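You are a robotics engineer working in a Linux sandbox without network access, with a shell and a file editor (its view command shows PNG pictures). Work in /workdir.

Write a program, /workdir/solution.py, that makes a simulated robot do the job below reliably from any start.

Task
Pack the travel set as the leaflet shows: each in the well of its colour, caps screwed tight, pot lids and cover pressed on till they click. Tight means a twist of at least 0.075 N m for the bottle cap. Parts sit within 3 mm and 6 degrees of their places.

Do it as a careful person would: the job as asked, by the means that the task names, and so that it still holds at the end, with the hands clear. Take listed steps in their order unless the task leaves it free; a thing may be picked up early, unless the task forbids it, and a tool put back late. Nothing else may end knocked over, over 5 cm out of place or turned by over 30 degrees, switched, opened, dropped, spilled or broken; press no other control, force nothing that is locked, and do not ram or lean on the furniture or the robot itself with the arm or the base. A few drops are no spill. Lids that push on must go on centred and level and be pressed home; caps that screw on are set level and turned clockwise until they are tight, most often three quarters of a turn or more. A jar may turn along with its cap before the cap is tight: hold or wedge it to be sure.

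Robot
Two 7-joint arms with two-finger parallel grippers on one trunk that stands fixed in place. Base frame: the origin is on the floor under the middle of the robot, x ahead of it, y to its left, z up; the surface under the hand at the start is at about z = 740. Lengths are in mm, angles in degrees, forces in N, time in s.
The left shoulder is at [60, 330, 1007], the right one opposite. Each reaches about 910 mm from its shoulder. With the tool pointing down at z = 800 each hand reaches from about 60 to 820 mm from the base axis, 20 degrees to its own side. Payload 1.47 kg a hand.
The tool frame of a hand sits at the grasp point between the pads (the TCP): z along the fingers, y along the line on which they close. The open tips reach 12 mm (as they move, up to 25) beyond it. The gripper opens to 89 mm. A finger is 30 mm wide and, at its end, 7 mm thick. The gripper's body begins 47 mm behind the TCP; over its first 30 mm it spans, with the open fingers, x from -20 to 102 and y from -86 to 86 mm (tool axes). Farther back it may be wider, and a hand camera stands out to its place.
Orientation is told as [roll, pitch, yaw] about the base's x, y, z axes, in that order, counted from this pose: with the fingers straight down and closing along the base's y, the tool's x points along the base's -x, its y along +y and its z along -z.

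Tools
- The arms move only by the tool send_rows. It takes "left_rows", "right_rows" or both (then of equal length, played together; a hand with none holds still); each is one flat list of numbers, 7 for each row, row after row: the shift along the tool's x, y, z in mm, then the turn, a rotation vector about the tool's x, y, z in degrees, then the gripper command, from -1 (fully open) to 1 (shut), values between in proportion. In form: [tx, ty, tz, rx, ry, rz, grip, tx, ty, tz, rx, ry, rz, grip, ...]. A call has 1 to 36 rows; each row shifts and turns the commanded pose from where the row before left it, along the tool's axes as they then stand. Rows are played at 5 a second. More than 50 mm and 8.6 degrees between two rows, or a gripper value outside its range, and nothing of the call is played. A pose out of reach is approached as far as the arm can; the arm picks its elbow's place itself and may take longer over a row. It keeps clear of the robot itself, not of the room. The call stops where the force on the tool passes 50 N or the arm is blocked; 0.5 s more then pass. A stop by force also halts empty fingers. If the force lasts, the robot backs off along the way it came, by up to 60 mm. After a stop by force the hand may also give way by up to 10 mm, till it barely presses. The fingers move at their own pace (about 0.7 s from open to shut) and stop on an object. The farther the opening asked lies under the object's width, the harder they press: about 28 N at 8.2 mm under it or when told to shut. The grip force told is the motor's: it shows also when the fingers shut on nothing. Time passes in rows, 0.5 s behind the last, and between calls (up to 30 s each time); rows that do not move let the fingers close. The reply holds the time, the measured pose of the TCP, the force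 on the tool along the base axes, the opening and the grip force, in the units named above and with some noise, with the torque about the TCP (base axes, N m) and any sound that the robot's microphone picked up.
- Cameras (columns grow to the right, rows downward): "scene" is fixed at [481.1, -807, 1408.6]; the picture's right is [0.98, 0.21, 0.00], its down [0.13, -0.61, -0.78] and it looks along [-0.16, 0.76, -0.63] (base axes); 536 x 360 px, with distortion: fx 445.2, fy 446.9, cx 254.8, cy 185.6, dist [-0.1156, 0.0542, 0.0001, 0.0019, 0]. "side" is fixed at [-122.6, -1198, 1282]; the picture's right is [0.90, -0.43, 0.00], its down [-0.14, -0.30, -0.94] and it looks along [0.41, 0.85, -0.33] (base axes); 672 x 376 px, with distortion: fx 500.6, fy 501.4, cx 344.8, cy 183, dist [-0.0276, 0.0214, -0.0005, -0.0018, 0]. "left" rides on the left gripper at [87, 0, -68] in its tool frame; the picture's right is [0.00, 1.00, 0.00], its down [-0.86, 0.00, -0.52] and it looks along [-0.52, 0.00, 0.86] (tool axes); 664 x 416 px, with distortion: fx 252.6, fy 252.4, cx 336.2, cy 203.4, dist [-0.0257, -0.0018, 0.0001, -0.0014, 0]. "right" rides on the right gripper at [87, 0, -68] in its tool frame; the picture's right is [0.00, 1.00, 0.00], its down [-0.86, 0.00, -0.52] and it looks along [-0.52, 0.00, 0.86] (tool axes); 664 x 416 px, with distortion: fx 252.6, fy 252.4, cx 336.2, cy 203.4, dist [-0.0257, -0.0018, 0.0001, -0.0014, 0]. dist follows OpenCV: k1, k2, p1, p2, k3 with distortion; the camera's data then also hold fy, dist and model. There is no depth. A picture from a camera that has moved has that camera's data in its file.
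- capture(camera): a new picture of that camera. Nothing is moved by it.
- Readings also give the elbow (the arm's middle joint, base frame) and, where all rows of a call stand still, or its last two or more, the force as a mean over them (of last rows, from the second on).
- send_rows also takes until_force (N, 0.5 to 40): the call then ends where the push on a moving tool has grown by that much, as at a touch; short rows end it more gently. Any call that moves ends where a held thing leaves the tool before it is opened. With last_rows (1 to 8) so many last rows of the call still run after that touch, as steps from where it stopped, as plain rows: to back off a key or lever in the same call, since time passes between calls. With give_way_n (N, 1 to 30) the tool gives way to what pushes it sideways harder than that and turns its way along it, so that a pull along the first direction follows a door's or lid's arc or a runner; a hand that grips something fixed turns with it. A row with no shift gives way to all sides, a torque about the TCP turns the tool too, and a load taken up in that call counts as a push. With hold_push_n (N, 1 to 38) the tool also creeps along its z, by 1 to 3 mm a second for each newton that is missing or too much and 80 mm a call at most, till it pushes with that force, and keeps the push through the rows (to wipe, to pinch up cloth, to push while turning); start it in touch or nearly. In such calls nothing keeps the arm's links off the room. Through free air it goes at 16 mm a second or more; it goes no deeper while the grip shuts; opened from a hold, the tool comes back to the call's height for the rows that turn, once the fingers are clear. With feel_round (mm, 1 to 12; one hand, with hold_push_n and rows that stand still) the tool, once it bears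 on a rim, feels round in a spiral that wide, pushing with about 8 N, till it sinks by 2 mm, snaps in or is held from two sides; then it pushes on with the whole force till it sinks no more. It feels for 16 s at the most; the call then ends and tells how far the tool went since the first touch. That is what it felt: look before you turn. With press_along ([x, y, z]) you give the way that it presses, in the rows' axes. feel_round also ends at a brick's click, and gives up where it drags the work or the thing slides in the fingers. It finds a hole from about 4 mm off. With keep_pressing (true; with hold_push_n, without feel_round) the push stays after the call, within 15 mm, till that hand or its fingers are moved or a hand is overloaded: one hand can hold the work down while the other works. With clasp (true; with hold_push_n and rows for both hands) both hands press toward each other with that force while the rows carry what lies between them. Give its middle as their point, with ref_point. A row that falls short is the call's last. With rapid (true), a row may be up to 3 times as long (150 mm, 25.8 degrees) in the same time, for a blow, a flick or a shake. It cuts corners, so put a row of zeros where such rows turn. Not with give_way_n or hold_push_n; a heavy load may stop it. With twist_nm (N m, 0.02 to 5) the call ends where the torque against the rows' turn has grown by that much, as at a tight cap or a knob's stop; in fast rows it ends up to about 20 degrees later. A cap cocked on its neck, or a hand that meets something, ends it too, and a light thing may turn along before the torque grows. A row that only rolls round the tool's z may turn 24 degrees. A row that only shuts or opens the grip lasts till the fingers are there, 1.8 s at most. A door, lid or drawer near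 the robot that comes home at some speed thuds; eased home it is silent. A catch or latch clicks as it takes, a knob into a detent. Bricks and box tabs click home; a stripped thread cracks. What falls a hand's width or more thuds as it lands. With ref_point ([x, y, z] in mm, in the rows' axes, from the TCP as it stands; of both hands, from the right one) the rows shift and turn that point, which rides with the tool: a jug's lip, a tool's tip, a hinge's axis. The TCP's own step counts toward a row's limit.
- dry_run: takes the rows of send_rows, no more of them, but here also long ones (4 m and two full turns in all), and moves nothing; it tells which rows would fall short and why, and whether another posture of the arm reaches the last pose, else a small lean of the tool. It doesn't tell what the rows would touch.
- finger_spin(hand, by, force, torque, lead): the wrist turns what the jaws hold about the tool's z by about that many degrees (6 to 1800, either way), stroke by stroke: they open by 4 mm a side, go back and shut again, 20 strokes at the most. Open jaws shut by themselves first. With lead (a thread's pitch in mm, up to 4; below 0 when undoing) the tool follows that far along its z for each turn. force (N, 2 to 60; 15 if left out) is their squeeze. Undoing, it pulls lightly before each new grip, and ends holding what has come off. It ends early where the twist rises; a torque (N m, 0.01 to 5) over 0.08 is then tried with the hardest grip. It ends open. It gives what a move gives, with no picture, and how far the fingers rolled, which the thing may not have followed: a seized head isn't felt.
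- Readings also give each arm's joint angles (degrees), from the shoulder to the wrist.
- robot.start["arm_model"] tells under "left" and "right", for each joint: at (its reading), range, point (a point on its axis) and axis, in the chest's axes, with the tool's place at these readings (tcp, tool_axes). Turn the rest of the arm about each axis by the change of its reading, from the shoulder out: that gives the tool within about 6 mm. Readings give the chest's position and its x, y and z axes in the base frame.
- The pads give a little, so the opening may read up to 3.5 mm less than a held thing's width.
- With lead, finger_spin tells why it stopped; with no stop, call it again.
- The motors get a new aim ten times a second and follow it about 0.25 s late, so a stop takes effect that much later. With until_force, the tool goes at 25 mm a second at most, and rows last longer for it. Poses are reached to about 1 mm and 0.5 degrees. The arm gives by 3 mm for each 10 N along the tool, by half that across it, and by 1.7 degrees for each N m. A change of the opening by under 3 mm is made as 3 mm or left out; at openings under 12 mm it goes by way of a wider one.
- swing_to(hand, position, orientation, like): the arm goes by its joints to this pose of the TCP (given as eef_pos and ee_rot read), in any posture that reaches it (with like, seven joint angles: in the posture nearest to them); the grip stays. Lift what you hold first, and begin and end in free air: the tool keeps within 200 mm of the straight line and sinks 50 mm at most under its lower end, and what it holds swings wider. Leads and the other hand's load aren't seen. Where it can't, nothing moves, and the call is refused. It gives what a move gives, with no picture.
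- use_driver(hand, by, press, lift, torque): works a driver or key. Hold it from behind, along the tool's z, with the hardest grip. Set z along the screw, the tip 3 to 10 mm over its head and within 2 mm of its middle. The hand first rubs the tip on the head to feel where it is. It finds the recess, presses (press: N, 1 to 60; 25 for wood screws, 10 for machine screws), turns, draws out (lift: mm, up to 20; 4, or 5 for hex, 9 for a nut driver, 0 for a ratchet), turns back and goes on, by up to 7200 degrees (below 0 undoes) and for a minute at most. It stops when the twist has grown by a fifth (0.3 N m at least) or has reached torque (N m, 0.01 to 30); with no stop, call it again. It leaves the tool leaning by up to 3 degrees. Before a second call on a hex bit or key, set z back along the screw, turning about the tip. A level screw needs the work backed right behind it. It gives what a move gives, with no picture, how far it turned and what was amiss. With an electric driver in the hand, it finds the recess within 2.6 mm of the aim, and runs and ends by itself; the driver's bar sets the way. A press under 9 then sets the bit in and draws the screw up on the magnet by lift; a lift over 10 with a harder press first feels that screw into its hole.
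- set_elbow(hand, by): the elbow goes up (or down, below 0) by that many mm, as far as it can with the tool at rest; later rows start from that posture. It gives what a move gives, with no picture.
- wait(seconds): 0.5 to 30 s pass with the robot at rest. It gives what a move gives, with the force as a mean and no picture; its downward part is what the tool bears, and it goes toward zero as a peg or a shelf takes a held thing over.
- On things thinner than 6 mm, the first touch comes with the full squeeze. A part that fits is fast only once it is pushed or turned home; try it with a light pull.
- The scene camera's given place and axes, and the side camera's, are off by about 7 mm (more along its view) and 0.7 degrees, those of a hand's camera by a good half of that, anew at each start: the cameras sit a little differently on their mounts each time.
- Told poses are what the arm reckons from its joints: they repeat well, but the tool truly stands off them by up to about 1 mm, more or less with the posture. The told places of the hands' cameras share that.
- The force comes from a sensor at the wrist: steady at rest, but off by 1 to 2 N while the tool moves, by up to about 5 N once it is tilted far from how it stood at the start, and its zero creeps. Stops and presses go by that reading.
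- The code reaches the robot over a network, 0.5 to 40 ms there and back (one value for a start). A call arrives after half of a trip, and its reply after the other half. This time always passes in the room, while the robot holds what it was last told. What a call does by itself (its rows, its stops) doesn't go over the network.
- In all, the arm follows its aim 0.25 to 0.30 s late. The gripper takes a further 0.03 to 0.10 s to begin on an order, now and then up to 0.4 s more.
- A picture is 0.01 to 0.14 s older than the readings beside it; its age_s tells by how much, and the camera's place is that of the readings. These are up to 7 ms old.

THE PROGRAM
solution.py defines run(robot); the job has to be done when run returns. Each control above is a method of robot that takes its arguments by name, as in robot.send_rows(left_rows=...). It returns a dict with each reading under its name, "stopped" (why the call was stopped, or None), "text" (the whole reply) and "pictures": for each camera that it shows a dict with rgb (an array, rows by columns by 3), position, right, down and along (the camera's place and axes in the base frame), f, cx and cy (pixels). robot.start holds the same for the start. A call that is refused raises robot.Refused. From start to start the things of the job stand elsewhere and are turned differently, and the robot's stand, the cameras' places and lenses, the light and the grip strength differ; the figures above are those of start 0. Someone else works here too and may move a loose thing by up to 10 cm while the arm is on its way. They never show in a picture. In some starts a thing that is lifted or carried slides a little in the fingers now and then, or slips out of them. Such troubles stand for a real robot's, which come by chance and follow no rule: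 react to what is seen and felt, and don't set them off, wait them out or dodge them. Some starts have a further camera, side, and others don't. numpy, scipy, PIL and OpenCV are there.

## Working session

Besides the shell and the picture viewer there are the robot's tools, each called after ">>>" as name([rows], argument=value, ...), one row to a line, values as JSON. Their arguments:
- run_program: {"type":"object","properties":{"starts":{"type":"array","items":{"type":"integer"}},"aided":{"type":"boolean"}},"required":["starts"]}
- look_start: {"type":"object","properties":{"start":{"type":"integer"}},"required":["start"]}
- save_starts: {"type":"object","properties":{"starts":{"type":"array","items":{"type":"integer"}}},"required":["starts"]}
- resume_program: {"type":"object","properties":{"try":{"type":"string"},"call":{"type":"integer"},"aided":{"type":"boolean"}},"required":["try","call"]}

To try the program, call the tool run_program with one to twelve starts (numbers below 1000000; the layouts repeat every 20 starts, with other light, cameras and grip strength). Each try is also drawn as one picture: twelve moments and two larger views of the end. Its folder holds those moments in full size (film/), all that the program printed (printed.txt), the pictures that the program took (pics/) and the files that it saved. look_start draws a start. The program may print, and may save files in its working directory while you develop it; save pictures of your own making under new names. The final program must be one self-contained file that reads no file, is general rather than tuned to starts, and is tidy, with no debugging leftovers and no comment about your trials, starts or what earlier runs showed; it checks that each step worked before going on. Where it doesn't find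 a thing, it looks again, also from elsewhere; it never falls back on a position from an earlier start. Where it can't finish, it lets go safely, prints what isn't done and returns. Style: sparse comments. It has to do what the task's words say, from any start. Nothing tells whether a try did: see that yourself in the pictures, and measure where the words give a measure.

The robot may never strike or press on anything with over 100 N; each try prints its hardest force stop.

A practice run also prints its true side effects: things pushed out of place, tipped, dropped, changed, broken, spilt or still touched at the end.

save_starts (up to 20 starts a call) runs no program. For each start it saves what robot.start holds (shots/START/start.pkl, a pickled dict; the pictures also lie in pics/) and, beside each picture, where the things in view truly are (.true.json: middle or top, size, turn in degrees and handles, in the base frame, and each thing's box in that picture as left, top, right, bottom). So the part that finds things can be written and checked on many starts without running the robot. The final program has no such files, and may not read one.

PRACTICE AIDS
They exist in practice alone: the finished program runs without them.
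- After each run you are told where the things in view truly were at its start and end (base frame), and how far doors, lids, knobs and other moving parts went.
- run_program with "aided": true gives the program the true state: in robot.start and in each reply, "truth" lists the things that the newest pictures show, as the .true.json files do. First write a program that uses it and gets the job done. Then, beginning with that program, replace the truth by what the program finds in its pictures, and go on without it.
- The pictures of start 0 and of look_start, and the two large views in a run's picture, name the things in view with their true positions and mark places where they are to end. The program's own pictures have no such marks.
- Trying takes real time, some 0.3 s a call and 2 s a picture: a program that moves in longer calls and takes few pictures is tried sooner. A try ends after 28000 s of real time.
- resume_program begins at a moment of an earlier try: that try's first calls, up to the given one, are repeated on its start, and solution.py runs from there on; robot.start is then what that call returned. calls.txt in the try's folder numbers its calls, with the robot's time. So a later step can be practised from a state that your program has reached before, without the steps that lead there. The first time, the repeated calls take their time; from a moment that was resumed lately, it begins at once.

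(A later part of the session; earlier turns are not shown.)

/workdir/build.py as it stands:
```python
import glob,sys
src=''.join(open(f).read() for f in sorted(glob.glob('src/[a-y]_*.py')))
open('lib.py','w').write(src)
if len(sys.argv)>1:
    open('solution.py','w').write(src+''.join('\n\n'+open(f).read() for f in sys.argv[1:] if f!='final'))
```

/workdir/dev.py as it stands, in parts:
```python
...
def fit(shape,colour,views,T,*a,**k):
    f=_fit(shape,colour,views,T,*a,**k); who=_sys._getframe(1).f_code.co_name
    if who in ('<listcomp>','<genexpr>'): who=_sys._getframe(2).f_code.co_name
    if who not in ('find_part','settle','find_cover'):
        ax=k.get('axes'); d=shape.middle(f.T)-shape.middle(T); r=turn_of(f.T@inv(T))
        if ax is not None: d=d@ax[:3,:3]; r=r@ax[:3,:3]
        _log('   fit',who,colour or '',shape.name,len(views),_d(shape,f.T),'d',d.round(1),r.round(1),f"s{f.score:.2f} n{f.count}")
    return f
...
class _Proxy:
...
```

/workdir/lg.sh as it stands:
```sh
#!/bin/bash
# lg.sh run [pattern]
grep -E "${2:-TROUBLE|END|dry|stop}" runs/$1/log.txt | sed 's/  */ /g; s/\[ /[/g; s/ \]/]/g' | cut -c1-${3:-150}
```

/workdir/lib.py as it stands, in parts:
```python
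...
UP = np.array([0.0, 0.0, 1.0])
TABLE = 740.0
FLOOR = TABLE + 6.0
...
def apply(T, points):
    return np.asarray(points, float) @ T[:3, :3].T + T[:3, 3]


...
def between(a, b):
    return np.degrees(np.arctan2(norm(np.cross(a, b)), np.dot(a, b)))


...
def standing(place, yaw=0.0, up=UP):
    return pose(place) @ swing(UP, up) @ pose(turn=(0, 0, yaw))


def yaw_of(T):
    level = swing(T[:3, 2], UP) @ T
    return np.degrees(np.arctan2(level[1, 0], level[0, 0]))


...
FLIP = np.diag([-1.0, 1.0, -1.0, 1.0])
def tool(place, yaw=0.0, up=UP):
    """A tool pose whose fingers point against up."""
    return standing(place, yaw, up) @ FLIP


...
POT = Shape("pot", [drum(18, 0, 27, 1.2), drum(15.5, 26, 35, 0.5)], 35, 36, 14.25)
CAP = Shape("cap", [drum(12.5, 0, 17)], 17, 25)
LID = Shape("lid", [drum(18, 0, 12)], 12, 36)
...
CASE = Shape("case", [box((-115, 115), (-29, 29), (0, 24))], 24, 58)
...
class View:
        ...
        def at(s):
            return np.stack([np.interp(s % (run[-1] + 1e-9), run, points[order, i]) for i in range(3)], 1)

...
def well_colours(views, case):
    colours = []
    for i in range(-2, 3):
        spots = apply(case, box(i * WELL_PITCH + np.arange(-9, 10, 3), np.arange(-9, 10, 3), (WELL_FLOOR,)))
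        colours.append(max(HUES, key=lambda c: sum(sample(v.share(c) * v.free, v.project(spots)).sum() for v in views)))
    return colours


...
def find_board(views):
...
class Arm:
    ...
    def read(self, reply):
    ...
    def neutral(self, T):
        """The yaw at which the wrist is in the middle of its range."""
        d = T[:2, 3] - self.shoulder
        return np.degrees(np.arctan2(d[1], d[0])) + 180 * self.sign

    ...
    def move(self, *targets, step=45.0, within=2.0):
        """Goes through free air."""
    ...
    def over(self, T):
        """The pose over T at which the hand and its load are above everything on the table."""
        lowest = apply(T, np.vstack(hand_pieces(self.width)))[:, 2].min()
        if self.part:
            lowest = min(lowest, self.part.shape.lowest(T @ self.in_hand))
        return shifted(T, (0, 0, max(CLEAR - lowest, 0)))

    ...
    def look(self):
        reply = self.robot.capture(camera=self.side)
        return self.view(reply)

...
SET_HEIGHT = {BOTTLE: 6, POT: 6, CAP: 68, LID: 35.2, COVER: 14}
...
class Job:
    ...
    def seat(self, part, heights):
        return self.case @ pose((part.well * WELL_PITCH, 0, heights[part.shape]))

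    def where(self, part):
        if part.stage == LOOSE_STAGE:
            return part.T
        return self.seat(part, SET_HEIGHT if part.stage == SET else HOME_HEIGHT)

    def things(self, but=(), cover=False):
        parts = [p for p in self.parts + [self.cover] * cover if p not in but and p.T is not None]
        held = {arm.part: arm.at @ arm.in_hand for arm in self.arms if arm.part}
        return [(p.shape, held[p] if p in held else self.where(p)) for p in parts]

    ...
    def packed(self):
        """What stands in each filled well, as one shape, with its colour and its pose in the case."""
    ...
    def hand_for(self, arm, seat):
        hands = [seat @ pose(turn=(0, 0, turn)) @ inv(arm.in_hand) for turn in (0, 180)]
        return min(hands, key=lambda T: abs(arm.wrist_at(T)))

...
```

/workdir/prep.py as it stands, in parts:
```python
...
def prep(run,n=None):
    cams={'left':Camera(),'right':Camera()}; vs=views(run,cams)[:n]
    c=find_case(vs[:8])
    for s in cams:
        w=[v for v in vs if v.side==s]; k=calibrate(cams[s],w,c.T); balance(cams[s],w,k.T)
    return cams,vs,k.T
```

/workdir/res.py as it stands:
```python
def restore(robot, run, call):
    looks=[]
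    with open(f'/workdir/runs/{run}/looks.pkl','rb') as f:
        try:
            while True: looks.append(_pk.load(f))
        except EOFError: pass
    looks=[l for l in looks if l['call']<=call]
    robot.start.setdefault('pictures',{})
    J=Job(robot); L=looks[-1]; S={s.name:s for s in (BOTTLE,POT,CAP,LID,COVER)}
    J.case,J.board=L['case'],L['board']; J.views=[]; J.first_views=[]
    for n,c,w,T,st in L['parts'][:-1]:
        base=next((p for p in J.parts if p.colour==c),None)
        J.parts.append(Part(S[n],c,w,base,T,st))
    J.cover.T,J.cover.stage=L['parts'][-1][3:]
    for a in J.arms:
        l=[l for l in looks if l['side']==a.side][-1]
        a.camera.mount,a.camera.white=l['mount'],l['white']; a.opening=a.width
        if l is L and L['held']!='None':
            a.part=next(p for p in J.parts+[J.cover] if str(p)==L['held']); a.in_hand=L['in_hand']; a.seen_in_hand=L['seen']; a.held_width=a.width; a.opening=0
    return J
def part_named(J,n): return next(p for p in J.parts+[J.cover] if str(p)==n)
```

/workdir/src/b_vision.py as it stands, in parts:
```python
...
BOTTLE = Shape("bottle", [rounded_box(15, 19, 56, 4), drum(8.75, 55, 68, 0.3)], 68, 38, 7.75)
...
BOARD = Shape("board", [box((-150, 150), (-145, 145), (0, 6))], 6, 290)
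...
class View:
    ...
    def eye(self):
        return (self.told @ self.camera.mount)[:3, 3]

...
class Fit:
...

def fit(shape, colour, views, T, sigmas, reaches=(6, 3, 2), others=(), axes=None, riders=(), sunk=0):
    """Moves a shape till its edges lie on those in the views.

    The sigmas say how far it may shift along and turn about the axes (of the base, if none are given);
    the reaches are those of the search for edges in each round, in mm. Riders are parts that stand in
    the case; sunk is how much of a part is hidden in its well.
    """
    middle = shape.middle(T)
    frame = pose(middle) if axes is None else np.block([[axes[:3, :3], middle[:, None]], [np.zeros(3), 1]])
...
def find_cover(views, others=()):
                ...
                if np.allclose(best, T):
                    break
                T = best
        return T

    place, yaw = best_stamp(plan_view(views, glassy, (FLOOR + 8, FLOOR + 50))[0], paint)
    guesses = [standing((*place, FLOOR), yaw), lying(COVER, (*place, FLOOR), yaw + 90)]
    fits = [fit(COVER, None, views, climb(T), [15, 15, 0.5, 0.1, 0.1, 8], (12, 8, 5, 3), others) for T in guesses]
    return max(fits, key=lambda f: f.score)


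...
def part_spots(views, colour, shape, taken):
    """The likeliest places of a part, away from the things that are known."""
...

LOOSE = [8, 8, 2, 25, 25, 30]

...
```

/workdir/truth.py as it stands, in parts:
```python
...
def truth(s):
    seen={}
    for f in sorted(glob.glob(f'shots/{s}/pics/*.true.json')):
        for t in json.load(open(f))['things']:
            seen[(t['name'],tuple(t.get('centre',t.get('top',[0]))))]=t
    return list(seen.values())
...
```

```bash
cd /workdir && ./lg.sh 015_start13 "." 150 | awk -F'[][ ]' '$2>=570' | sed 's/fit //' | awk '!(/check_hold/ && s==$1){print} {if(/check_hold/) s=$1}'; sed -n '592,637p' runs/015_start13/calls_full.txt | grep -v capture | sed 's/send_rows right //; s/ M\[.*j\[/ j[/' | cut -c1-170 | awk 'NR<4 || /stopped/ || NR>36'
```

```text
[570 768s] measure_case case 1 [452. -1.9 758.] y-90.8 t0.0 d [-2.2 1. -0.] [0. -0. -0.5] s0.78 n166
[570 768s] measure_case case 1 [452. -1.9 758.] y-90.8 t0.0 d [-2.3 1. -0.] [0. -0. -0.5] s0.80 n172
[570 768s] confirm purple lid 1 [450.8 -44.4 786.] y-90.7 t0.9 d [-0.5 0.3 0.] [0.7 -0.6 0.1] s0.88 n43
[570 768s] PACK cover
[583 791s] measure_case case 4 [453.1 -2. 758.] y-91.1 t0.0 d [1.1 -0.1 0.] [0. -0. -0.3] s0.82 n686
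[583 791s] measure_case case 4 [453.1 -2. 758.] y-91.1 t0.0 d [1.1 -0.1 0.] [0. -0. -0.3] s0.82 n686
[586 795s] recheck cover 1 [537.2 -8.3 785.5] y-89.9 t0.1 d [-0.2 -0.3 -0.2] [-0.1 -0.1 0.] s0.96 n210
[586 795s] recheck cover 7 [537.4 -8. 785.5] y-89.9 t0.3 d [0.2 0.2 0.] [-0. -0.2 0.] s0.95 n1170
[591 802s] feel pick right [537.4 23.8 821.5] left -0.7 off [-0.2 0.1] [0.1 0. 0.]
[592 803s] take cover right w58.0 yaw -90 j7 -52.7 [-31.7 0. 36.2]
[593 803s] learn_hold cover 1 [537.8 -8.2 785.3] y-90.1 t0.3 d [-0.1 0.4 0.2] [0.1 0.3 0.3] s0.93 n96
[596 806s] measure_case case 1 [452.7 -1.6 758.] y-91.0 t0.0 d [-0.4 0.4 -0.] [0. 0. 0.1] s0.76 n263
[596 806s] measure_case case 1 [452.7 -1.6 758.] y-91.0 t0.0 d [-0.4 0.4 -0.] [0. 0. 0.1] s0.77 n267
[596 806s] check_hold cover 1 [452.6 -2.3 886.] y-91.2 t0.2 d [-0. -0.2 -0.2] [-0. 0. -0.1] s0.90 n88
[602 813s] feel put_in right [452.9 30. 845.5] left 8.9 off [-0.1 -0.3] [0.2 -0.2 0.]
[604 814s] measure_case case 1 [450.7 -0.8 758.] y-90.2 t0.0 d [-2. 0.9 0.] [-0. 0. 0.8] s0.77 n271
[604 814s] measure_case case 1 [4.504e+02 -7.000e-01 7.580e+02] y-89.9 t0.0 d [-2.3 0.9 0.] [-0. -0. 1.1] s0.77 n264
[604 814s] check_hold cover 1 [452.5 -1.5 885.5] y-91.3 t1.9 d [0.4 -0.2 0.2] [-0. 0.9 0.] s0.97 n97
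[610 821s] feel put_in right [451.6 32. 847.8] left 11.2 off [1. 0.8] [0.2 0. -0.6]
[612 822s] measure_case case 1 [450.3 -1.1 758.] y-90.0 t0.0 d [-0.4 -0.4 0.] [-0. 0. 0.3] s0.83 n288
[612 822s] measure_case case 1 [450.3 -1.2 758.] y-90.0 t0.0 d [-0.4 -0.4 0.] [-0. 0. 0.3] s0.83 n291
[612 822s] check_hold cover 1 [450.3 -1. 887.4] y-90.2 t0.8 d [0.2 -0.2 -0.5] [-0. 0.4 -0.] s0.86 n83
[618 829s] feel put_in right [452.1 31. 845.5] left 8.9 off [0.4 0.3] [-0.5 -0.5 1.1]
[620 830s] measure_case case 1 [450.5 -1.3 758.] y-89.9 t0.0 d [0.3 -0.2 0.] [-0. -0. 0.] s0.83 n290
[620 830s] measure_case case 1 [450.6 -1.2 758.] y-90.0 t0.0 d [0.3 -0.1 0.] [-0. -0. 0.] s0.83 n292
[620 830s] check_hold cover 1 [450.3 -2.5 886.3] y-90.4 t1.1 d [0.1 -0.1 -0.5] [-0. 0.3 0.] s0.82 n80
[626 837s] feel put_in right [450.7 32. 845.8] left 9.2 off [-0.1 0.2] [0. 0.4 -1.]
[628 839s] measure_case case 1 [450.5 -1. 758.] y-90.0 t0.0 d [-0.1 0.2 0.] [-0. -0. -0.] s0.81 n289
[628 839s] measure_case case 1 [450.6 -0.9 758.] y-90.0 t0.0 d [-0. 0.4 0.] [-0. -0. -0.] s0.80 n284
[628 839s] check_hold cover 1 [451.1 -1.2 886.4] y-89.9 t0.6 d [0.1 -0.1 -0.4] [-0. -0. -0.] s0.85 n83
[634 846s] feel put_in right [449.1 31.6 834.7] left -1.9 off [0.9 0.1] [0.1 -0.2 -1.2]
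[637 848s] measure_case case 1 [449.9 0. 758.] y-89.9 t0.0 d [-0.6 1. -0.] [-0. 0. 0.1] s0.72 n287
[637 848s] measure_case case 1 [4.50e+02 5.00e-01 7.58e+02] y-89.9 t0.0 d [-0.5 1.5 -0.] [-0. 0. 0.1] s0.71 n278
[637 848s] confirm cover 1 [452.6 0. 792.3] y-89.8 t4.9 d [2.6 0. -8.2] [0. -4.9 0.] s0.96 n184
[643 856s] feel press right [4.503e+02 4.000e-01 8.593e+02] left 1.1 off [0.4 0.4] [0.2 0.2 0.4]
[650 865s] ['heard: snap'] ['press', 'pack', '_p']
[656 871s] measure_case case 1 [449.2 -1.3 758.] y-89.9 t0.0 d [-0.8 -1.3 0.] [-0. 0. -0.] s0.72 n300
[656 871s] measure_case case 1 [449.2 -1.4 758.] y-89.9 t0.0 d [-0.8 -1.4 0.] [-0. 0. -0.1] s0.73 n301
[656 871s] confirm cover 1 [449.3 -2.1 790.4] y-89.8 t0.4 d [0.1 -0.7 -2.6] [-0.3 -0.3 0.1] s1.00 n89
[657 875s] END
592 grip<take<w [537.3, 23.8, 821.6] [-0.1, -0.2, -89.8] F[-0.3, 0.2, 1.1] j[34.9, 33.2, 2.0, 95.8, -1.6, 51.3, -52.7]  
594 move<pick<pack [537.1, 23.6, 842.1] [-0.1, -0.2, -89.8] F[0.0, -0.2, -0.8] j[34.8, 31.3, 2.2, 95.2, -1.5, 53.7, -52.7]  
595 move<travel<see_case [452.9, 29.7, 922.0] [0.0, -0.2, -91.0] F[0.2, 0.0, -1.2] j[37.9, 14.3, 5.0, 106.5, -1.6, 59.3, -45.4]  
602 feel<w<put_in [452.9, 30.0, 845.5] [-0.1, -0.8, -90.9] F[0.2, -0.2, 0.0] j[38.0, 20.7, 5.1, 111.0, -3.1, 49.0, -44.3] stopped in row 4 (right hand): the force on the 
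610 feel<w<put_in [451.6, 32.0, 847.8] [-0.2, 0.3, -90.6] F[0.2, 0.0, -0.6] j[36.7, 20.1, 6.4, 111.7, -2.5, 48.3, -45.0] stopped in row 4 (right hand): the force on the t
618 feel<w<put_in [452.1, 31.0, 845.5] [0.2, -0.5, -89.7] F[-0.5, -0.5, 1.1] j[36.3, 20.4, 7.1, 111.6, -4.0, 48.4, -44.8] stopped in row 5 (right hand): the force on the 
626 feel<w<put_in [450.7, 32.0, 845.8] [0.0, 0.1, -90.2] F[0.0, 0.4, -1.0] j[35.3, 20.3, 8.1, 111.9, -3.7, 48.0, -44.5] stopped in row 5 (right hand): the force on the to
634 feel<w<put_in [449.1, 31.6, 834.7] [0.1, 0.2, -89.6] F[0.1, -0.2, -1.2] j[34.6, 21.0, 8.9, 113.0, -4.3, 46.1, -44.5]  
635 grip<release<put_in [449.1, 31.6, 834.7] [0.1, 0.2, -89.6] F[0.0, 0.2, -0.4] j[34.6, 21.0, 8.9, 113.0, -4.3, 46.1, -44.5]  
636 move<rise<put_in [449.2, 31.0, 864.8] [0.1, 0.2, -89.6] F[-0.1, 0.0, -0.4] j[34.2, 18.2, 9.4, 111.6, -3.7, 50.3, -44.9]  
```

```bash
cd /workdir && cat > t8.py <<'E'
def run(robot):
    c=robot.start['clock']
    run_,call={426:('015_start13',293),629:('015_start17',425),157:('015_start5',123),662:('015_start13',472)}[min((426,629,157,662),key=lambda t:abs(t-c))]
    robot=_Proxy(robot); J=restore(robot,run_,call)
    arm=next(a for a in J.arms if a.part); part=arm.part
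    hand=arm.over(J.hand_for(arm,J.seat(part,SET_HEIGHT))); home=J.where(part.base)
    out=[]
    for w in (-160,-120,-80,-40,0,40,80,120,160,80,0,-80):
        arm.move(tool(hand[:3,3],arm.neutral(hand)+w)); v=arm.look()
        f=fit(part.base.shape,part.colour,[v],home,[3,3,.05,.05,.05,2],(3,2,1.5),J.things([part.base]),sunk=22)
        c=fit(CASE,None,[v],J.case,[5,5,.03,.01,.01,3],(2.5,2,1.5),J.things([p for p in J.parts if p.stage]),riders=J.packed())
        s=(c.T@inv(J.case)@home-home)[:2,3]
        out.append([yaw_of(arm.at@FLIP),*(f.T-home)[:2,3],*s]); print(w,np.round(out[-1],1),round(f.score,2),f.count,round(c.score,2),round(yaw_of(c.T),1))
    o=np.array(out); a=np.radians(o[:,0]); A=np.zeros((len(o),2,4)); A[:,0,0]=A[:,1,1]=1; A[:,0,2]=np.cos(a); A[:,1,2]=np.sin(a); A[:,0,3]=-np.sin(a); A[:,1,3]=np.cos(a)
    for k in (1,3):
        y=o[:,k:k+2].ravel(); x=np.linalg.lstsq(A.reshape(-1,4),y,rcond=None)[0]; print('centre',x[:2].round(2),'bias',x[2:].round(2),'rms',np.std(y-A.reshape(-1,4)@x).round(2))
E
python build.py dev.py res.py t8.py
```

```text
(no output)
```

>>> resume_program(try="runs/015_start13", call=293)

```text
start 13: the program ran to its end; ended at 457 s after 24 calls; force stops 0; side effects: ts green lid is still touched; picture: runs/017_start13/film.png
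truly, at the start (base frame, mm): travel case middle [447.0, -9.0, 758.0], turned -90.0 degrees; travel bottle middle [345.0, -249.0, 774.0], turned -141.0 degrees; cream pot middle [331.0, 199.0, 757.0], turned -168.0 degrees; travel bottle middle [366.0, 50.0, 780.0], turned -90.0 degrees; cream pot middle [416.0, -171.0, 761.0], turned -162.0 degrees; travel bottle middle [371.0, -35.0, 780.0], turned -14.0 degrees; bottle cap middle [272.0, 48.0, 753.0], turned 84.0 degrees; pot lid middle [329.0, 108.0, 752.0], turned -102.0 degrees; bottle cap middle [272.0, -116.0, 753.0], turned -42.0 degrees; pot lid middle [451.0, 191.0, 746.0], turned -121.0 degrees; bottle cap middle [304.0, -70.0, 754.0], turned -90.0 degrees; case cover middle [534.0, -9.0, 786.0], turned -90.0 degrees; black work board middle [422.0, -10.0, 743.0], turned -90.0 degrees; travel leaflet middle [725.0, -131.0, 873.0], turned -103.0 degrees; yellow t-shirt middle [382.0, -502.0, 763.0], its own corners (two of the hem, then the upper outer ends) [[293.0, -522.0, 742.0], [363.0, -581.0, 755.0], [437.0, -590.0, 751.0], [347.0, -401.0, 741.0]], the middle of its top edge [489.0, -535.0, 754.0], 24% lying open
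truly, at the end (base frame, mm): travel case middle [451.0, -6.0, 758.0], turned -89.0 degrees; travel bottle middle [460.0, 80.0, 792.0], turned -89.0 degrees; cream pot middle [331.0, 199.0, 757.0], turned -168.0 degrees; travel bottle middle [451.0, -6.0, 786.0], turned -92.0 degrees; cream pot middle [416.0, -172.0, 761.0], turned -162.0 degrees; travel bottle middle [452.0, -92.0, 786.0], turned -89.0 degrees; bottle cap middle [472.0, 80.0, 820.0], turned -2.0 degrees; pot lid middle [330.0, 108.0, 752.0], turned -102.0 degrees; bottle cap middle [451.0, -6.0, 817.0], turned 34.0 degrees; pot lid middle [451.0, 191.0, 746.0], turned -121.0 degrees; bottle cap middle [453.0, -93.0, 855.0], turned 177.0 degrees; case cover middle [535.0, -8.0, 786.0], turned -90.0 degrees; black work board middle [423.0, -9.0, 743.0], turned -90.0 degrees; travel leaflet middle [725.0, -131.0, 873.0], turned -103.0 degrees; yellow t-shirt middle [382.0, -502.0, 763.0], its own corners (two of the hem, then the upper outer ends) [[293.0, -522.0, 742.0], [363.0, -581.0, 755.0], [437.0, -590.0, 751.0], [347.0, -401.0, 741.0]], the middle of its top edge [489.0, -535.0, 754.0], 24% lying open
-160 [51.1 -0.8 -0.4 -0.  -0.5] 0.69 47 0.84 -89.4
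-120 [90.9 -0.6 -0.5 -0.3 -1. ] 0.95 76 0.75 -89.5
-80 [ 1.312e+02 -7.000e-01 -7.000e-01 -1.000e-01 -7.000e-01] 0.83 54 0.74 -89.4
-40 [170.9  -0.8  -1.2   0.2  -1.1] 0.97 72 0.66 -89.4
0 [-149.    -0.5   -1.     0.4   -1. ] 0.97 61 0.7 -89.4
40 [-1.088e+02 -1.000e-01 -1.100e+00  1.000e-01 -7.000e-01] 0.9 61 0.84 -89.6
80 [-68.9  -0.5  -1.    0.1  -0.6] 0.87 61 0.82 -89.5
120 [-29.    0.2  -0.8   0.2  -0.6] 0.88 58 0.81 -89.4
160 [11.1  0.  -0.8  0.2 -0.7] 0.95 71 0.72 -89.3
80 [-68.8  -0.3  -1.    0.4  -0.6] 0.87 61 0.81 -89.5
0 [-148.8   -0.5   -1.     0.4   -0.9] 0.97 61 0.7 -89.4
-80 [ 1.313e+02 -7.000e-01 -9.000e-01 -1.000e-01 -9.000e-01] 0.85 55 0.7 -89.4
centre [-0.42 -0.83] bias [0.25 0.2 ] rms 0.15
centre [ 0.1  -0.74] bias [-0.04  0.23] rms 0.13
```

>>> resume_program(try="runs/015_start13", call=472)

```text
start 13: the program ran to its end; ended at 690 s after 24 calls; force stops 0; side effects: ts yellow lid is still touched; picture: runs/018_start13/film.png
truly, at the start (base frame, mm): travel case middle [447.0, -9.0, 758.0], turned -90.0 degrees; travel bottle middle [345.0, -249.0, 774.0], turned -141.0 degrees; cream pot middle [331.0, 199.0, 757.0], turned -168.0 degrees; travel bottle middle [366.0, 50.0, 780.0], turned -90.0 degrees; cream pot middle [416.0, -171.0, 761.0], turned -162.0 degrees; travel bottle middle [371.0, -35.0, 780.0], turned -14.0 degrees; bottle cap middle [272.0, 48.0, 753.0], turned 84.0 degrees; pot lid middle [329.0, 108.0, 752.0], turned -102.0 degrees; bottle cap middle [272.0, -116.0, 753.0], turned -42.0 degrees; pot lid middle [451.0, 191.0, 746.0], turned -121.0 degrees; bottle cap middle [304.0, -70.0, 754.0], turned -90.0 degrees; case cover middle [534.0, -9.0, 786.0], turned -90.0 degrees; black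 work board middle [422.0, -10.0, 743.0], turned -90.0 degrees; travel leaflet middle [725.0, -131.0, 873.0], turned -103.0 degrees; yellow t-shirt middle [382.0, -502.0, 763.0], its own corners (two of the hem, then the upper outer ends) [[293.0, -522.0, 742.0], [363.0, -581.0, 755.0], [437.0, -590.0, 751.0], [347.0, -401.0, 741.0]], the middle of its top edge [489.0, -535.0, 754.0], 24% lying open
truly, at the end (base frame, mm): travel case middle [455.0, -4.0, 758.0], turned -90.0 degrees; travel bottle middle [465.0, 83.0, 792.0], turned -90.0 degrees; cream pot middle [456.0, 39.0, 769.0], turned 133.0 degrees; travel bottle middle [455.0, -4.0, 786.0], turned -93.0 degrees; cream pot middle [454.0, -46.0, 769.0], turned -101.0 degrees; travel bottle middle [454.0, -90.0, 786.0], turned -93.0 degrees; bottle cap middle [479.0, 83.0, 820.0], turned -4.0 degrees; pot lid middle [457.0, 41.0, 850.0], turned -167.0 degrees; bottle cap middle [455.0, -4.0, 817.0], turned 33.0 degrees; pot lid middle [451.0, 191.0, 746.0], turned -121.0 degrees; bottle cap middle [455.0, -90.0, 817.0], turned -44.0 degrees; case cover middle [536.0, -8.0, 786.0], turned -90.0 degrees; black work board middle [423.0, -9.0, 743.0], turned -90.0 degrees; yellow t-shirt middle [382.0, -502.0, 763.0], its own corners (two of the hem, then the upper outer ends) [[293.0, -522.0, 742.0], [363.0, -581.0, 755.0], [437.0, -590.0, 751.0], [347.0, -401.0, 741.0]], the middle of its top edge [489.0, -535.0, 754.0], 24% lying open; travel leaflet middle [725.0, -131.0, 873.0], turned -103.0 degrees; folded white t-shirt middle [618.0, -514.0, 770.0], turned -89.0 degrees
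-160 [-15.9  -0.8   0.6  -1.5   0.4] 0.93 53 0.78 -90.4
-120 [24.3 -1.1  0.6 -1.6  0.1] 0.77 44 0.83 -90.2
-80 [64.1 -1.2  0.5 -1.4  0.3] 0.64 36 0.86 -90.4
-40 [104.1  -1.    1.1  -1.2   0.4] 0.96 50 0.83 -90.7
0 [144.1  -0.8   0.9  -1.   -0. ] 1.0 57 0.83 -90.2
40 [-1.758e+02 -1.300e+00  7.000e-01 -1.500e+00  1.000e-01] 0.93 55 0.79 -90.3
80 [-136.    -1.1    0.5   -1.3    0.2] 1.0 57 0.72 -90.4
120 [-96.   -0.9   0.4  -1.    0.2] 1.0 47 0.73 -90.4
160 [-56.   -0.7   0.4  -1.2   0.2] 1.0 57 0.74 -90.4
80 [-1.358e+02 -9.000e-01  4.000e-01 -1.200e+00  1.000e-01] 1.0 57 0.7 -90.4
0 [ 1.443e+02 -1.000e+00  7.000e-01 -1.000e+00 -1.000e-01] 1.0 57 0.84 -90.4
-80 [64.3 -1.3  0.  -1.5 -0.2] 0.7 39 0.86 -90.5
centre [-1.    0.55] bias [ 0.07 -0.  ] rms 0.22
centre [-1.28  0.15] bias [-0.12  0.06] rms 0.16
```

```bash
cd /workdir && mkdir -p bak && cp -r src bak/src_015 && python - <<'E'
import re
p='src/b_vision.py'; s=open(p).read()
i=s.index('LOOSE = [8, 8, 2, 25, 25, 30]')
s=s[:i]+'''LEVEL = [8, 8, 0.03, 0.03, 0.03, 30]
FREE = [8, 8, 3, 25, 25, 30]


def past_edge(board, point):
    """How far a point lies outside the board, and the direction that leads out."""
    local = apply(inv(board), point)[:2]
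    beyond = abs(local) - BOARD.pieces[0].max(0)[:2]
    side = np.argmax(beyond)
    return beyond[side], board[:3, side] * np.sign(local[side])


def resting(shape, T, board):
    """The ways in which an upright part can rest about there: on the board, on the table, or on the step between."""
    middle, radius, half = shape.middle(T), shape.width / 2 - 1, shape.height / 2
    beyond, out = past_edge(board, middle)
    tilts = np.radians(np.arange(8, 32))
    overhangs = (FLOOR - TABLE) / np.tan(tilts) - radius * np.cos(tilts) + half * np.sin(tilts)
    tilt = np.interp(-beyond, -np.minimum.accumulate(overhangs), tilts)
    ways = {"board": (beyond < 4, FLOOR, UP),
            "step": (0 < beyond < radius + 6, TABLE + radius * np.sin(tilt), UP * np.cos(tilt) + out * np.sin(tilt)),
            "table": (beyond > radius - 4, TABLE, UP)}
    return {way: standing((*(middle - up * half)[:2], z), yaw_of(T), up)
            for way, (possible, z, up) in ways.items() if possible}


def settle(shape, colour, views, T, board, others=()):
    """Fits an upright part; it is taken to rest on the ground unless the views clearly say otherwise."""
    best = Fit(T, 0.0, 0)
    for way, rest in resting(shape, T, board).items():
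        rough = fit(shape, colour, views, rest, LEVEL, (5, 3), others).T
        rest = resting(shape, rough, board).get(way)
        if rest is not None:
            best = max(best, fit(shape, colour, views, rest, LEVEL, (3, 2), others), key=score_of)
    if best.score < 0.8:
        free = fit(shape, colour, views, best.T, FREE, (5, 4, 3, 2), others)
        best = free if free.score > best.score + 0.15 else best
    return best


def find_part(views, shape, colour, taken, board):
    best = Fit(np.eye(4), 0.0, 0)
    for spot in part_spots(views, colour, shape, taken):
        guesses = [standing((*spot, TABLE + 3), yaw) for yaw in ((0, 45, 90, 135) if shape is BOTTLE else (0,))]
        rough = max((fit(shape, colour, views, T, [8, 8, 2, 0.3, 0.3, 30], (7, 5, 3)) for T in guesses), key=score_of)
        best = max(best, settle(shape, colour, views, rough.T, board), key=score_of)
        if best.score > 0.75:
            break
    return best
'''
s=s.replace('''def fit(shape, colour, views, T, sigmas''','''def score_of(found):
    return found.score


def fit(shape, colour, views, T, sigmas''').replace('key=lambda f: f.score','key=score_of')
open(p,'w').write(s)
E
cat prep.py v1.py
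```

```text
from off import *
def prep(run,n=None):
    cams={'left':Camera(),'right':Camera()}; vs=views(run,cams)[:n]
    c=find_case(vs[:8])
    for s in cams:
        w=[v for v in vs if v.side==s]; k=calibrate(cams[s],w,c.T); balance(cams[s],w,k.T)
    return cams,vs,k.T
from off import *
import sys
for run in sys.argv[1:]:
    cams={'left':Camera(),'right':Camera()}; vs=views(run,cams); tr=truth(int(run.split('start')[1])%20)
    def near(sh,T):
        c=apply(T,(0,0,sh.height/2)); t=min((t for t in tr if t['name'].endswith(sh.name)),key=lambda t:norm(c-t['centre']))
        return f"err {(c-t['centre']).round(1)} yaw {wrap(yaw_of(T)-t['yaw'],180) if sh in(BOTTLE,CASE,COVER) else 0:.1f} tilt {between(T[:3,2],UP):.1f}/{t['tilt']}"
    t=time.time(); c=find_case(vs[:8]); print(run,'case',near(CASE,c.T),round(c.score,2),round(time.time()-t,1))
    for s in cams:
        w=[v for v in vs if v.side==s]; k=calibrate(cams[s],w,c.T); balance(cams[s],w,k.T)
        print(s,near(CASE,k.T),round(k.score,2),cams[s].mount[:3,3].round(1),turn_of(cams[s].mount).round(2),cams[s].white.round(2),round(time.time()-t,1))
    case=k.T; cols=well_colours(vs,case); print(cols)
    cv=find_cover(vs); print('cover',near(COVER,cv.T),round(cv.score,2),round(time.time()-t,1))
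    items=[(CASE,case),(COVER,cv.T)]; 
    for i,col in enumerate(cols):
        taken=[(CASE,case)]
        for sh in ((POT,LID) if i%2 else (BOTTLE,CAP)):
            f=find_part(vs,sh,col,taken); taken.append((sh,f.T)); items.append((sh,f.T))
            print(col,sh.name,near(sh,f.T),round(f.score,2),f.count,round(time.time()-t,1))
    mont([draw(vs[i],items,free=True) for i in (6,7,9,10)]+[cv2.cvtColor(np.clip(vs[i].layer('glass')*2,0,255).astype(np.uint8),cv2.COLOR_GRAY2BGR) for i in (7,10)])
```

```bash
cd /workdir && cat > v4.py <<'E'
from prep import *
import sys,pickle
def survey_n(run):
    try:
        c=int([l for l in open(f'runs/{run}/log.txt') if 'PACK' in l][0][1:].split()[0])
        return 2+sum(1 for l in open(f'runs/{run}/calls_full.txt') if ' capture ' in l and int(l.split()[0])<=c)
    except FileNotFoundError: return None
for run in sys.argv[1:]:
    cams,vs,case=prep(run,survey_n(run)); tr=truth(int(run.split('start')[1])%20)
    def near(sh,T):
        c=apply(T,(0,0,sh.height/2)); t=min((t for t in tr if t['name'].endswith(sh.name)),key=lambda t:norm(c-t['centre']))
        return f"{(c-t['centre']).round(1)} t{between(T[:3,2],UP):.0f}/{t['tilt']}"
    b=find_board(vs); print(run,len(vs),'board',near(BOARD,b.T),round(b.score,2),round(yaw_of(b.T),1))
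    for i,col in enumerate(well_colours(vs,case)):
        taken=[(CASE,case)]; o=[]
        for sh in ((POT,LID) if i%2 else (BOTTLE,CAP)):
            f=find_part(vs,sh,col,taken,b.T); taken.append((sh,f.T))
            o.append(f"{col} {sh.name} {near(sh,f.T)} s{f.score:.2f}")
        print('   ',' | '.join(o).replace('  ',' '))
E
python build.py; time python v4.py 011_start0 012_start8 012_start9 012_start10 015_start13 015_start17 015_start5 015_start2
```

```text
011_start0 18 board [ 1.2 -0.1 -0.4] t0/0 0.65 -90.4
    pink bottle [ 0.3 -0.7 0. ] t0/0 s0.76 | pink cap [ 0.9 -0.7 0.5] t0/0 s0.99
    yellow pot [0.4 0.2 0.5] t0/0 s0.96 | yellow lid [ 0.3 -0. -0. ] t0/0 s0.99
    blue bottle [-0. 0. 0.] t0/0 s0.90 | blue cap [ 0.3 -0.5 0.5] t0/0 s0.99
    purple pot [-0.1 0.2 0.5] t0/0 s0.95 | purple lid [ 0.9 -0.7 -0. ] t0/0 s0.91
    green bottle [0.6 0.2 0. ] t0/0 s0.89 | green cap [-0.1 -0.4 0.5] t0/0 s0.93
012_start8 16 board [ 0.7  0.1 -0.4] t0/0 0.57 -89.9
    pink bottle [ 0.1 -0.9 -0. ] t0/0 s0.90 | pink cap [-0.6 -0.6 0.5] t0/0 s1.00
    yellow pot [-0.5 0.  0.5] t0/0 s0.97 | yellow lid [-0.1 -0.3 -0. ] t0/0 s0.98
    blue bottle [-0.3 -0.1 -0. ] t0/0 s0.93 | blue cap [0.1 0.1 0.5] t0/0 s0.93
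    purple pot [-0.2 0.  0.5] t0/0 s0.89 | purple lid [-0. -0.2 -0. ] t0/0 s0.93
    green bottle [-0.3 -0.2 0. ] t0/0 s0.86 | green cap [-0.7 -0.6 0.5] t0/0 s1.00
012_start9 16 board [ 1.4  0.1 -0.3] t0/0 0.49 -90.1
    pink bottle [0.3 0.1 0. ] t0/0 s0.96 | pink cap [ 0.3 -0.  0.5] t0/0 s0.96
    yellow pot [0.1 0.5 0.5] t0/0 s0.96 | yellow lid [ 0.4 0.3 -0. ] t0/0 s0.95
    blue bottle [-0.1 0.5 0. ] t0/0 s0.95 | blue cap [0.1 0.5 0.5] t0/0 s0.98
    purple pot [ 0.4 -0.2 -0.4] t16/20 s0.78 | purple lid [ 0.4 0.4 -0. ] t0/0 s0.93
    green bottle [ 0.3 0.3 -0. ] t0/0 s0.97 | green cap [0.3 0.5 0.5] t0/0 s0.95
012_start10 16 board [ 0.7 -0.1 -0.4] t0/0 0.6 -86.9
    pink bottle [ 0.1 -0.7 0. ] t0/0 s0.84 | pink cap [ 0.1 -1.  0.5] t0/0 s1.00
    yellow pot [-0.3 -1.5 0.5] t0/0 s0.76 | yellow lid [-0.3 -0.4 0. ] t0/0 s0.93
    blue bottle [ 0. -1. 0.] t0/0 s0.78 | blue cap [ 0.4 -0.2 0.5] t0/0 s0.98
    purple pot [ 0.2 -0.8 0.5] t0/0 s0.94 | purple lid [ 0. -0.9 0. ] t0/0 s0.92
    green bottle [-0.2 -0.6 0. ] t0/0 s0.93 | green cap [ 0.4 -0.7 0.3] t23/22 s0.91
015_start13 16 board [ 1.6  0.9 -0.3] t0/0 0.64 -89.5
    pink bottle [ 0.8 -0.3 0. ] t0/0 s0.87 | pink cap [1.3 0.6 0.1] t30/29 s0.94
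    yellow pot [0.4 0.4 0.5] t0/0 s0.93 | yellow lid [ 1. -0.3 0. ] t0/0 s0.91
    blue bottle [1.3 0.2 0. ] t0/0 s0.91 | blue cap [ 1.4 -0.2 -0.5] t25/24 s0.96
    purple pot [ 0.9 -0.1 0.1] t14/15 s0.81 | purple lid [0.8 0.4 0. ] t0/0 s0.95
    green bottle [0.8 0.2 0. ] t0/0 s0.92 | green cap [ 1.3 -0.3 0.5] t0/0 s0.97
015_start17 16 board [ 2.3  0.4 -0.2] t0/0 0.46 -89.9
    pink bottle [ 1.1 -0.5 0. ] t0/0 s0.93 | pink cap [ 0.6 -1.1 -0.2] t27/23 s0.96
    yellow pot [ 0.7 0. -0.3] t12/12 s0.79 | yellow lid [ 0.9 -0.1 -0. ] t0/0 s0.92
    blue bottle [ 0.9 -0.2 0. ] t0/0 s0.94 | blue cap [1.4 0. 0.5] t0/0 s0.93
    purple pot [0.6 0.5 0.5] t0/0 s0.93 | purple lid [ 0.9 -0.1 0. ] t0/0 s0.92
    green bottle [ 0.9 -0.1 -0. ] t0/0 s0.93 | green cap [ 1.3 0.1 -0.4] t25/25 s0.98
015_start5 15 board [ 0.7 -0.1 -0.3] t0/0 0.57 -90.0
    pink bottle [ 0.4 0.4 -0. ] t0/0 s0.85 | pink cap [-0.3 -0.2 0.5] t0/0 s0.98
    yellow pot [-0.5 0.7 0.5] t0/0 s0.96 | yellow lid [-0.2 -0.1 -0. ] t0/0 s0.94
    blue bottle [-0.5 -0.3 -0. ] t0/0 s0.87 | blue cap [0.1 0.4 0.5] t0/0 s0.95
    purple pot [-0.1 0.2 0.5] t0/0 s0.81 | purple lid [ 0.1 -0.1 -0. ] t0/0 s0.90
    green bottle [ 0.1 -0.2 -0. ] t0/0 s0.88 | green cap [-0. -0.1 0.5] t0/0 s0.97
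015_start2 16 board [ 1.   1.5 -0.3] t0/0 0.49 -89.9
    pink bottle [0.7 1.3 0. ] t0/0 s0.84 | pink cap [-0.2 1.2 0.5] t0/0 s0.90
    yellow pot [-0.4 0.5 0.5] t0/0 s0.96 | yellow lid [ 0.5 1.1 -0. ] t0/0 s0.98
    blue bottle [0.2 0.9 0. ] t0/0 s0.91 | blue cap [0.1 1.4 0.5] t0/0 s0.85
    purple pot [-0.2 0.8 0.5] t0/0 s0.78 | purple lid [0. 0.9 0. ] t0/0 s0.97
    green bottle [0.3 0.9 0. ] t0/0 s0.86 | green cap [-0.3 1.3 0.5] t0/0 s0.98
real	1m6.876s
user	1m5.549s
sys	0m0.638s
```

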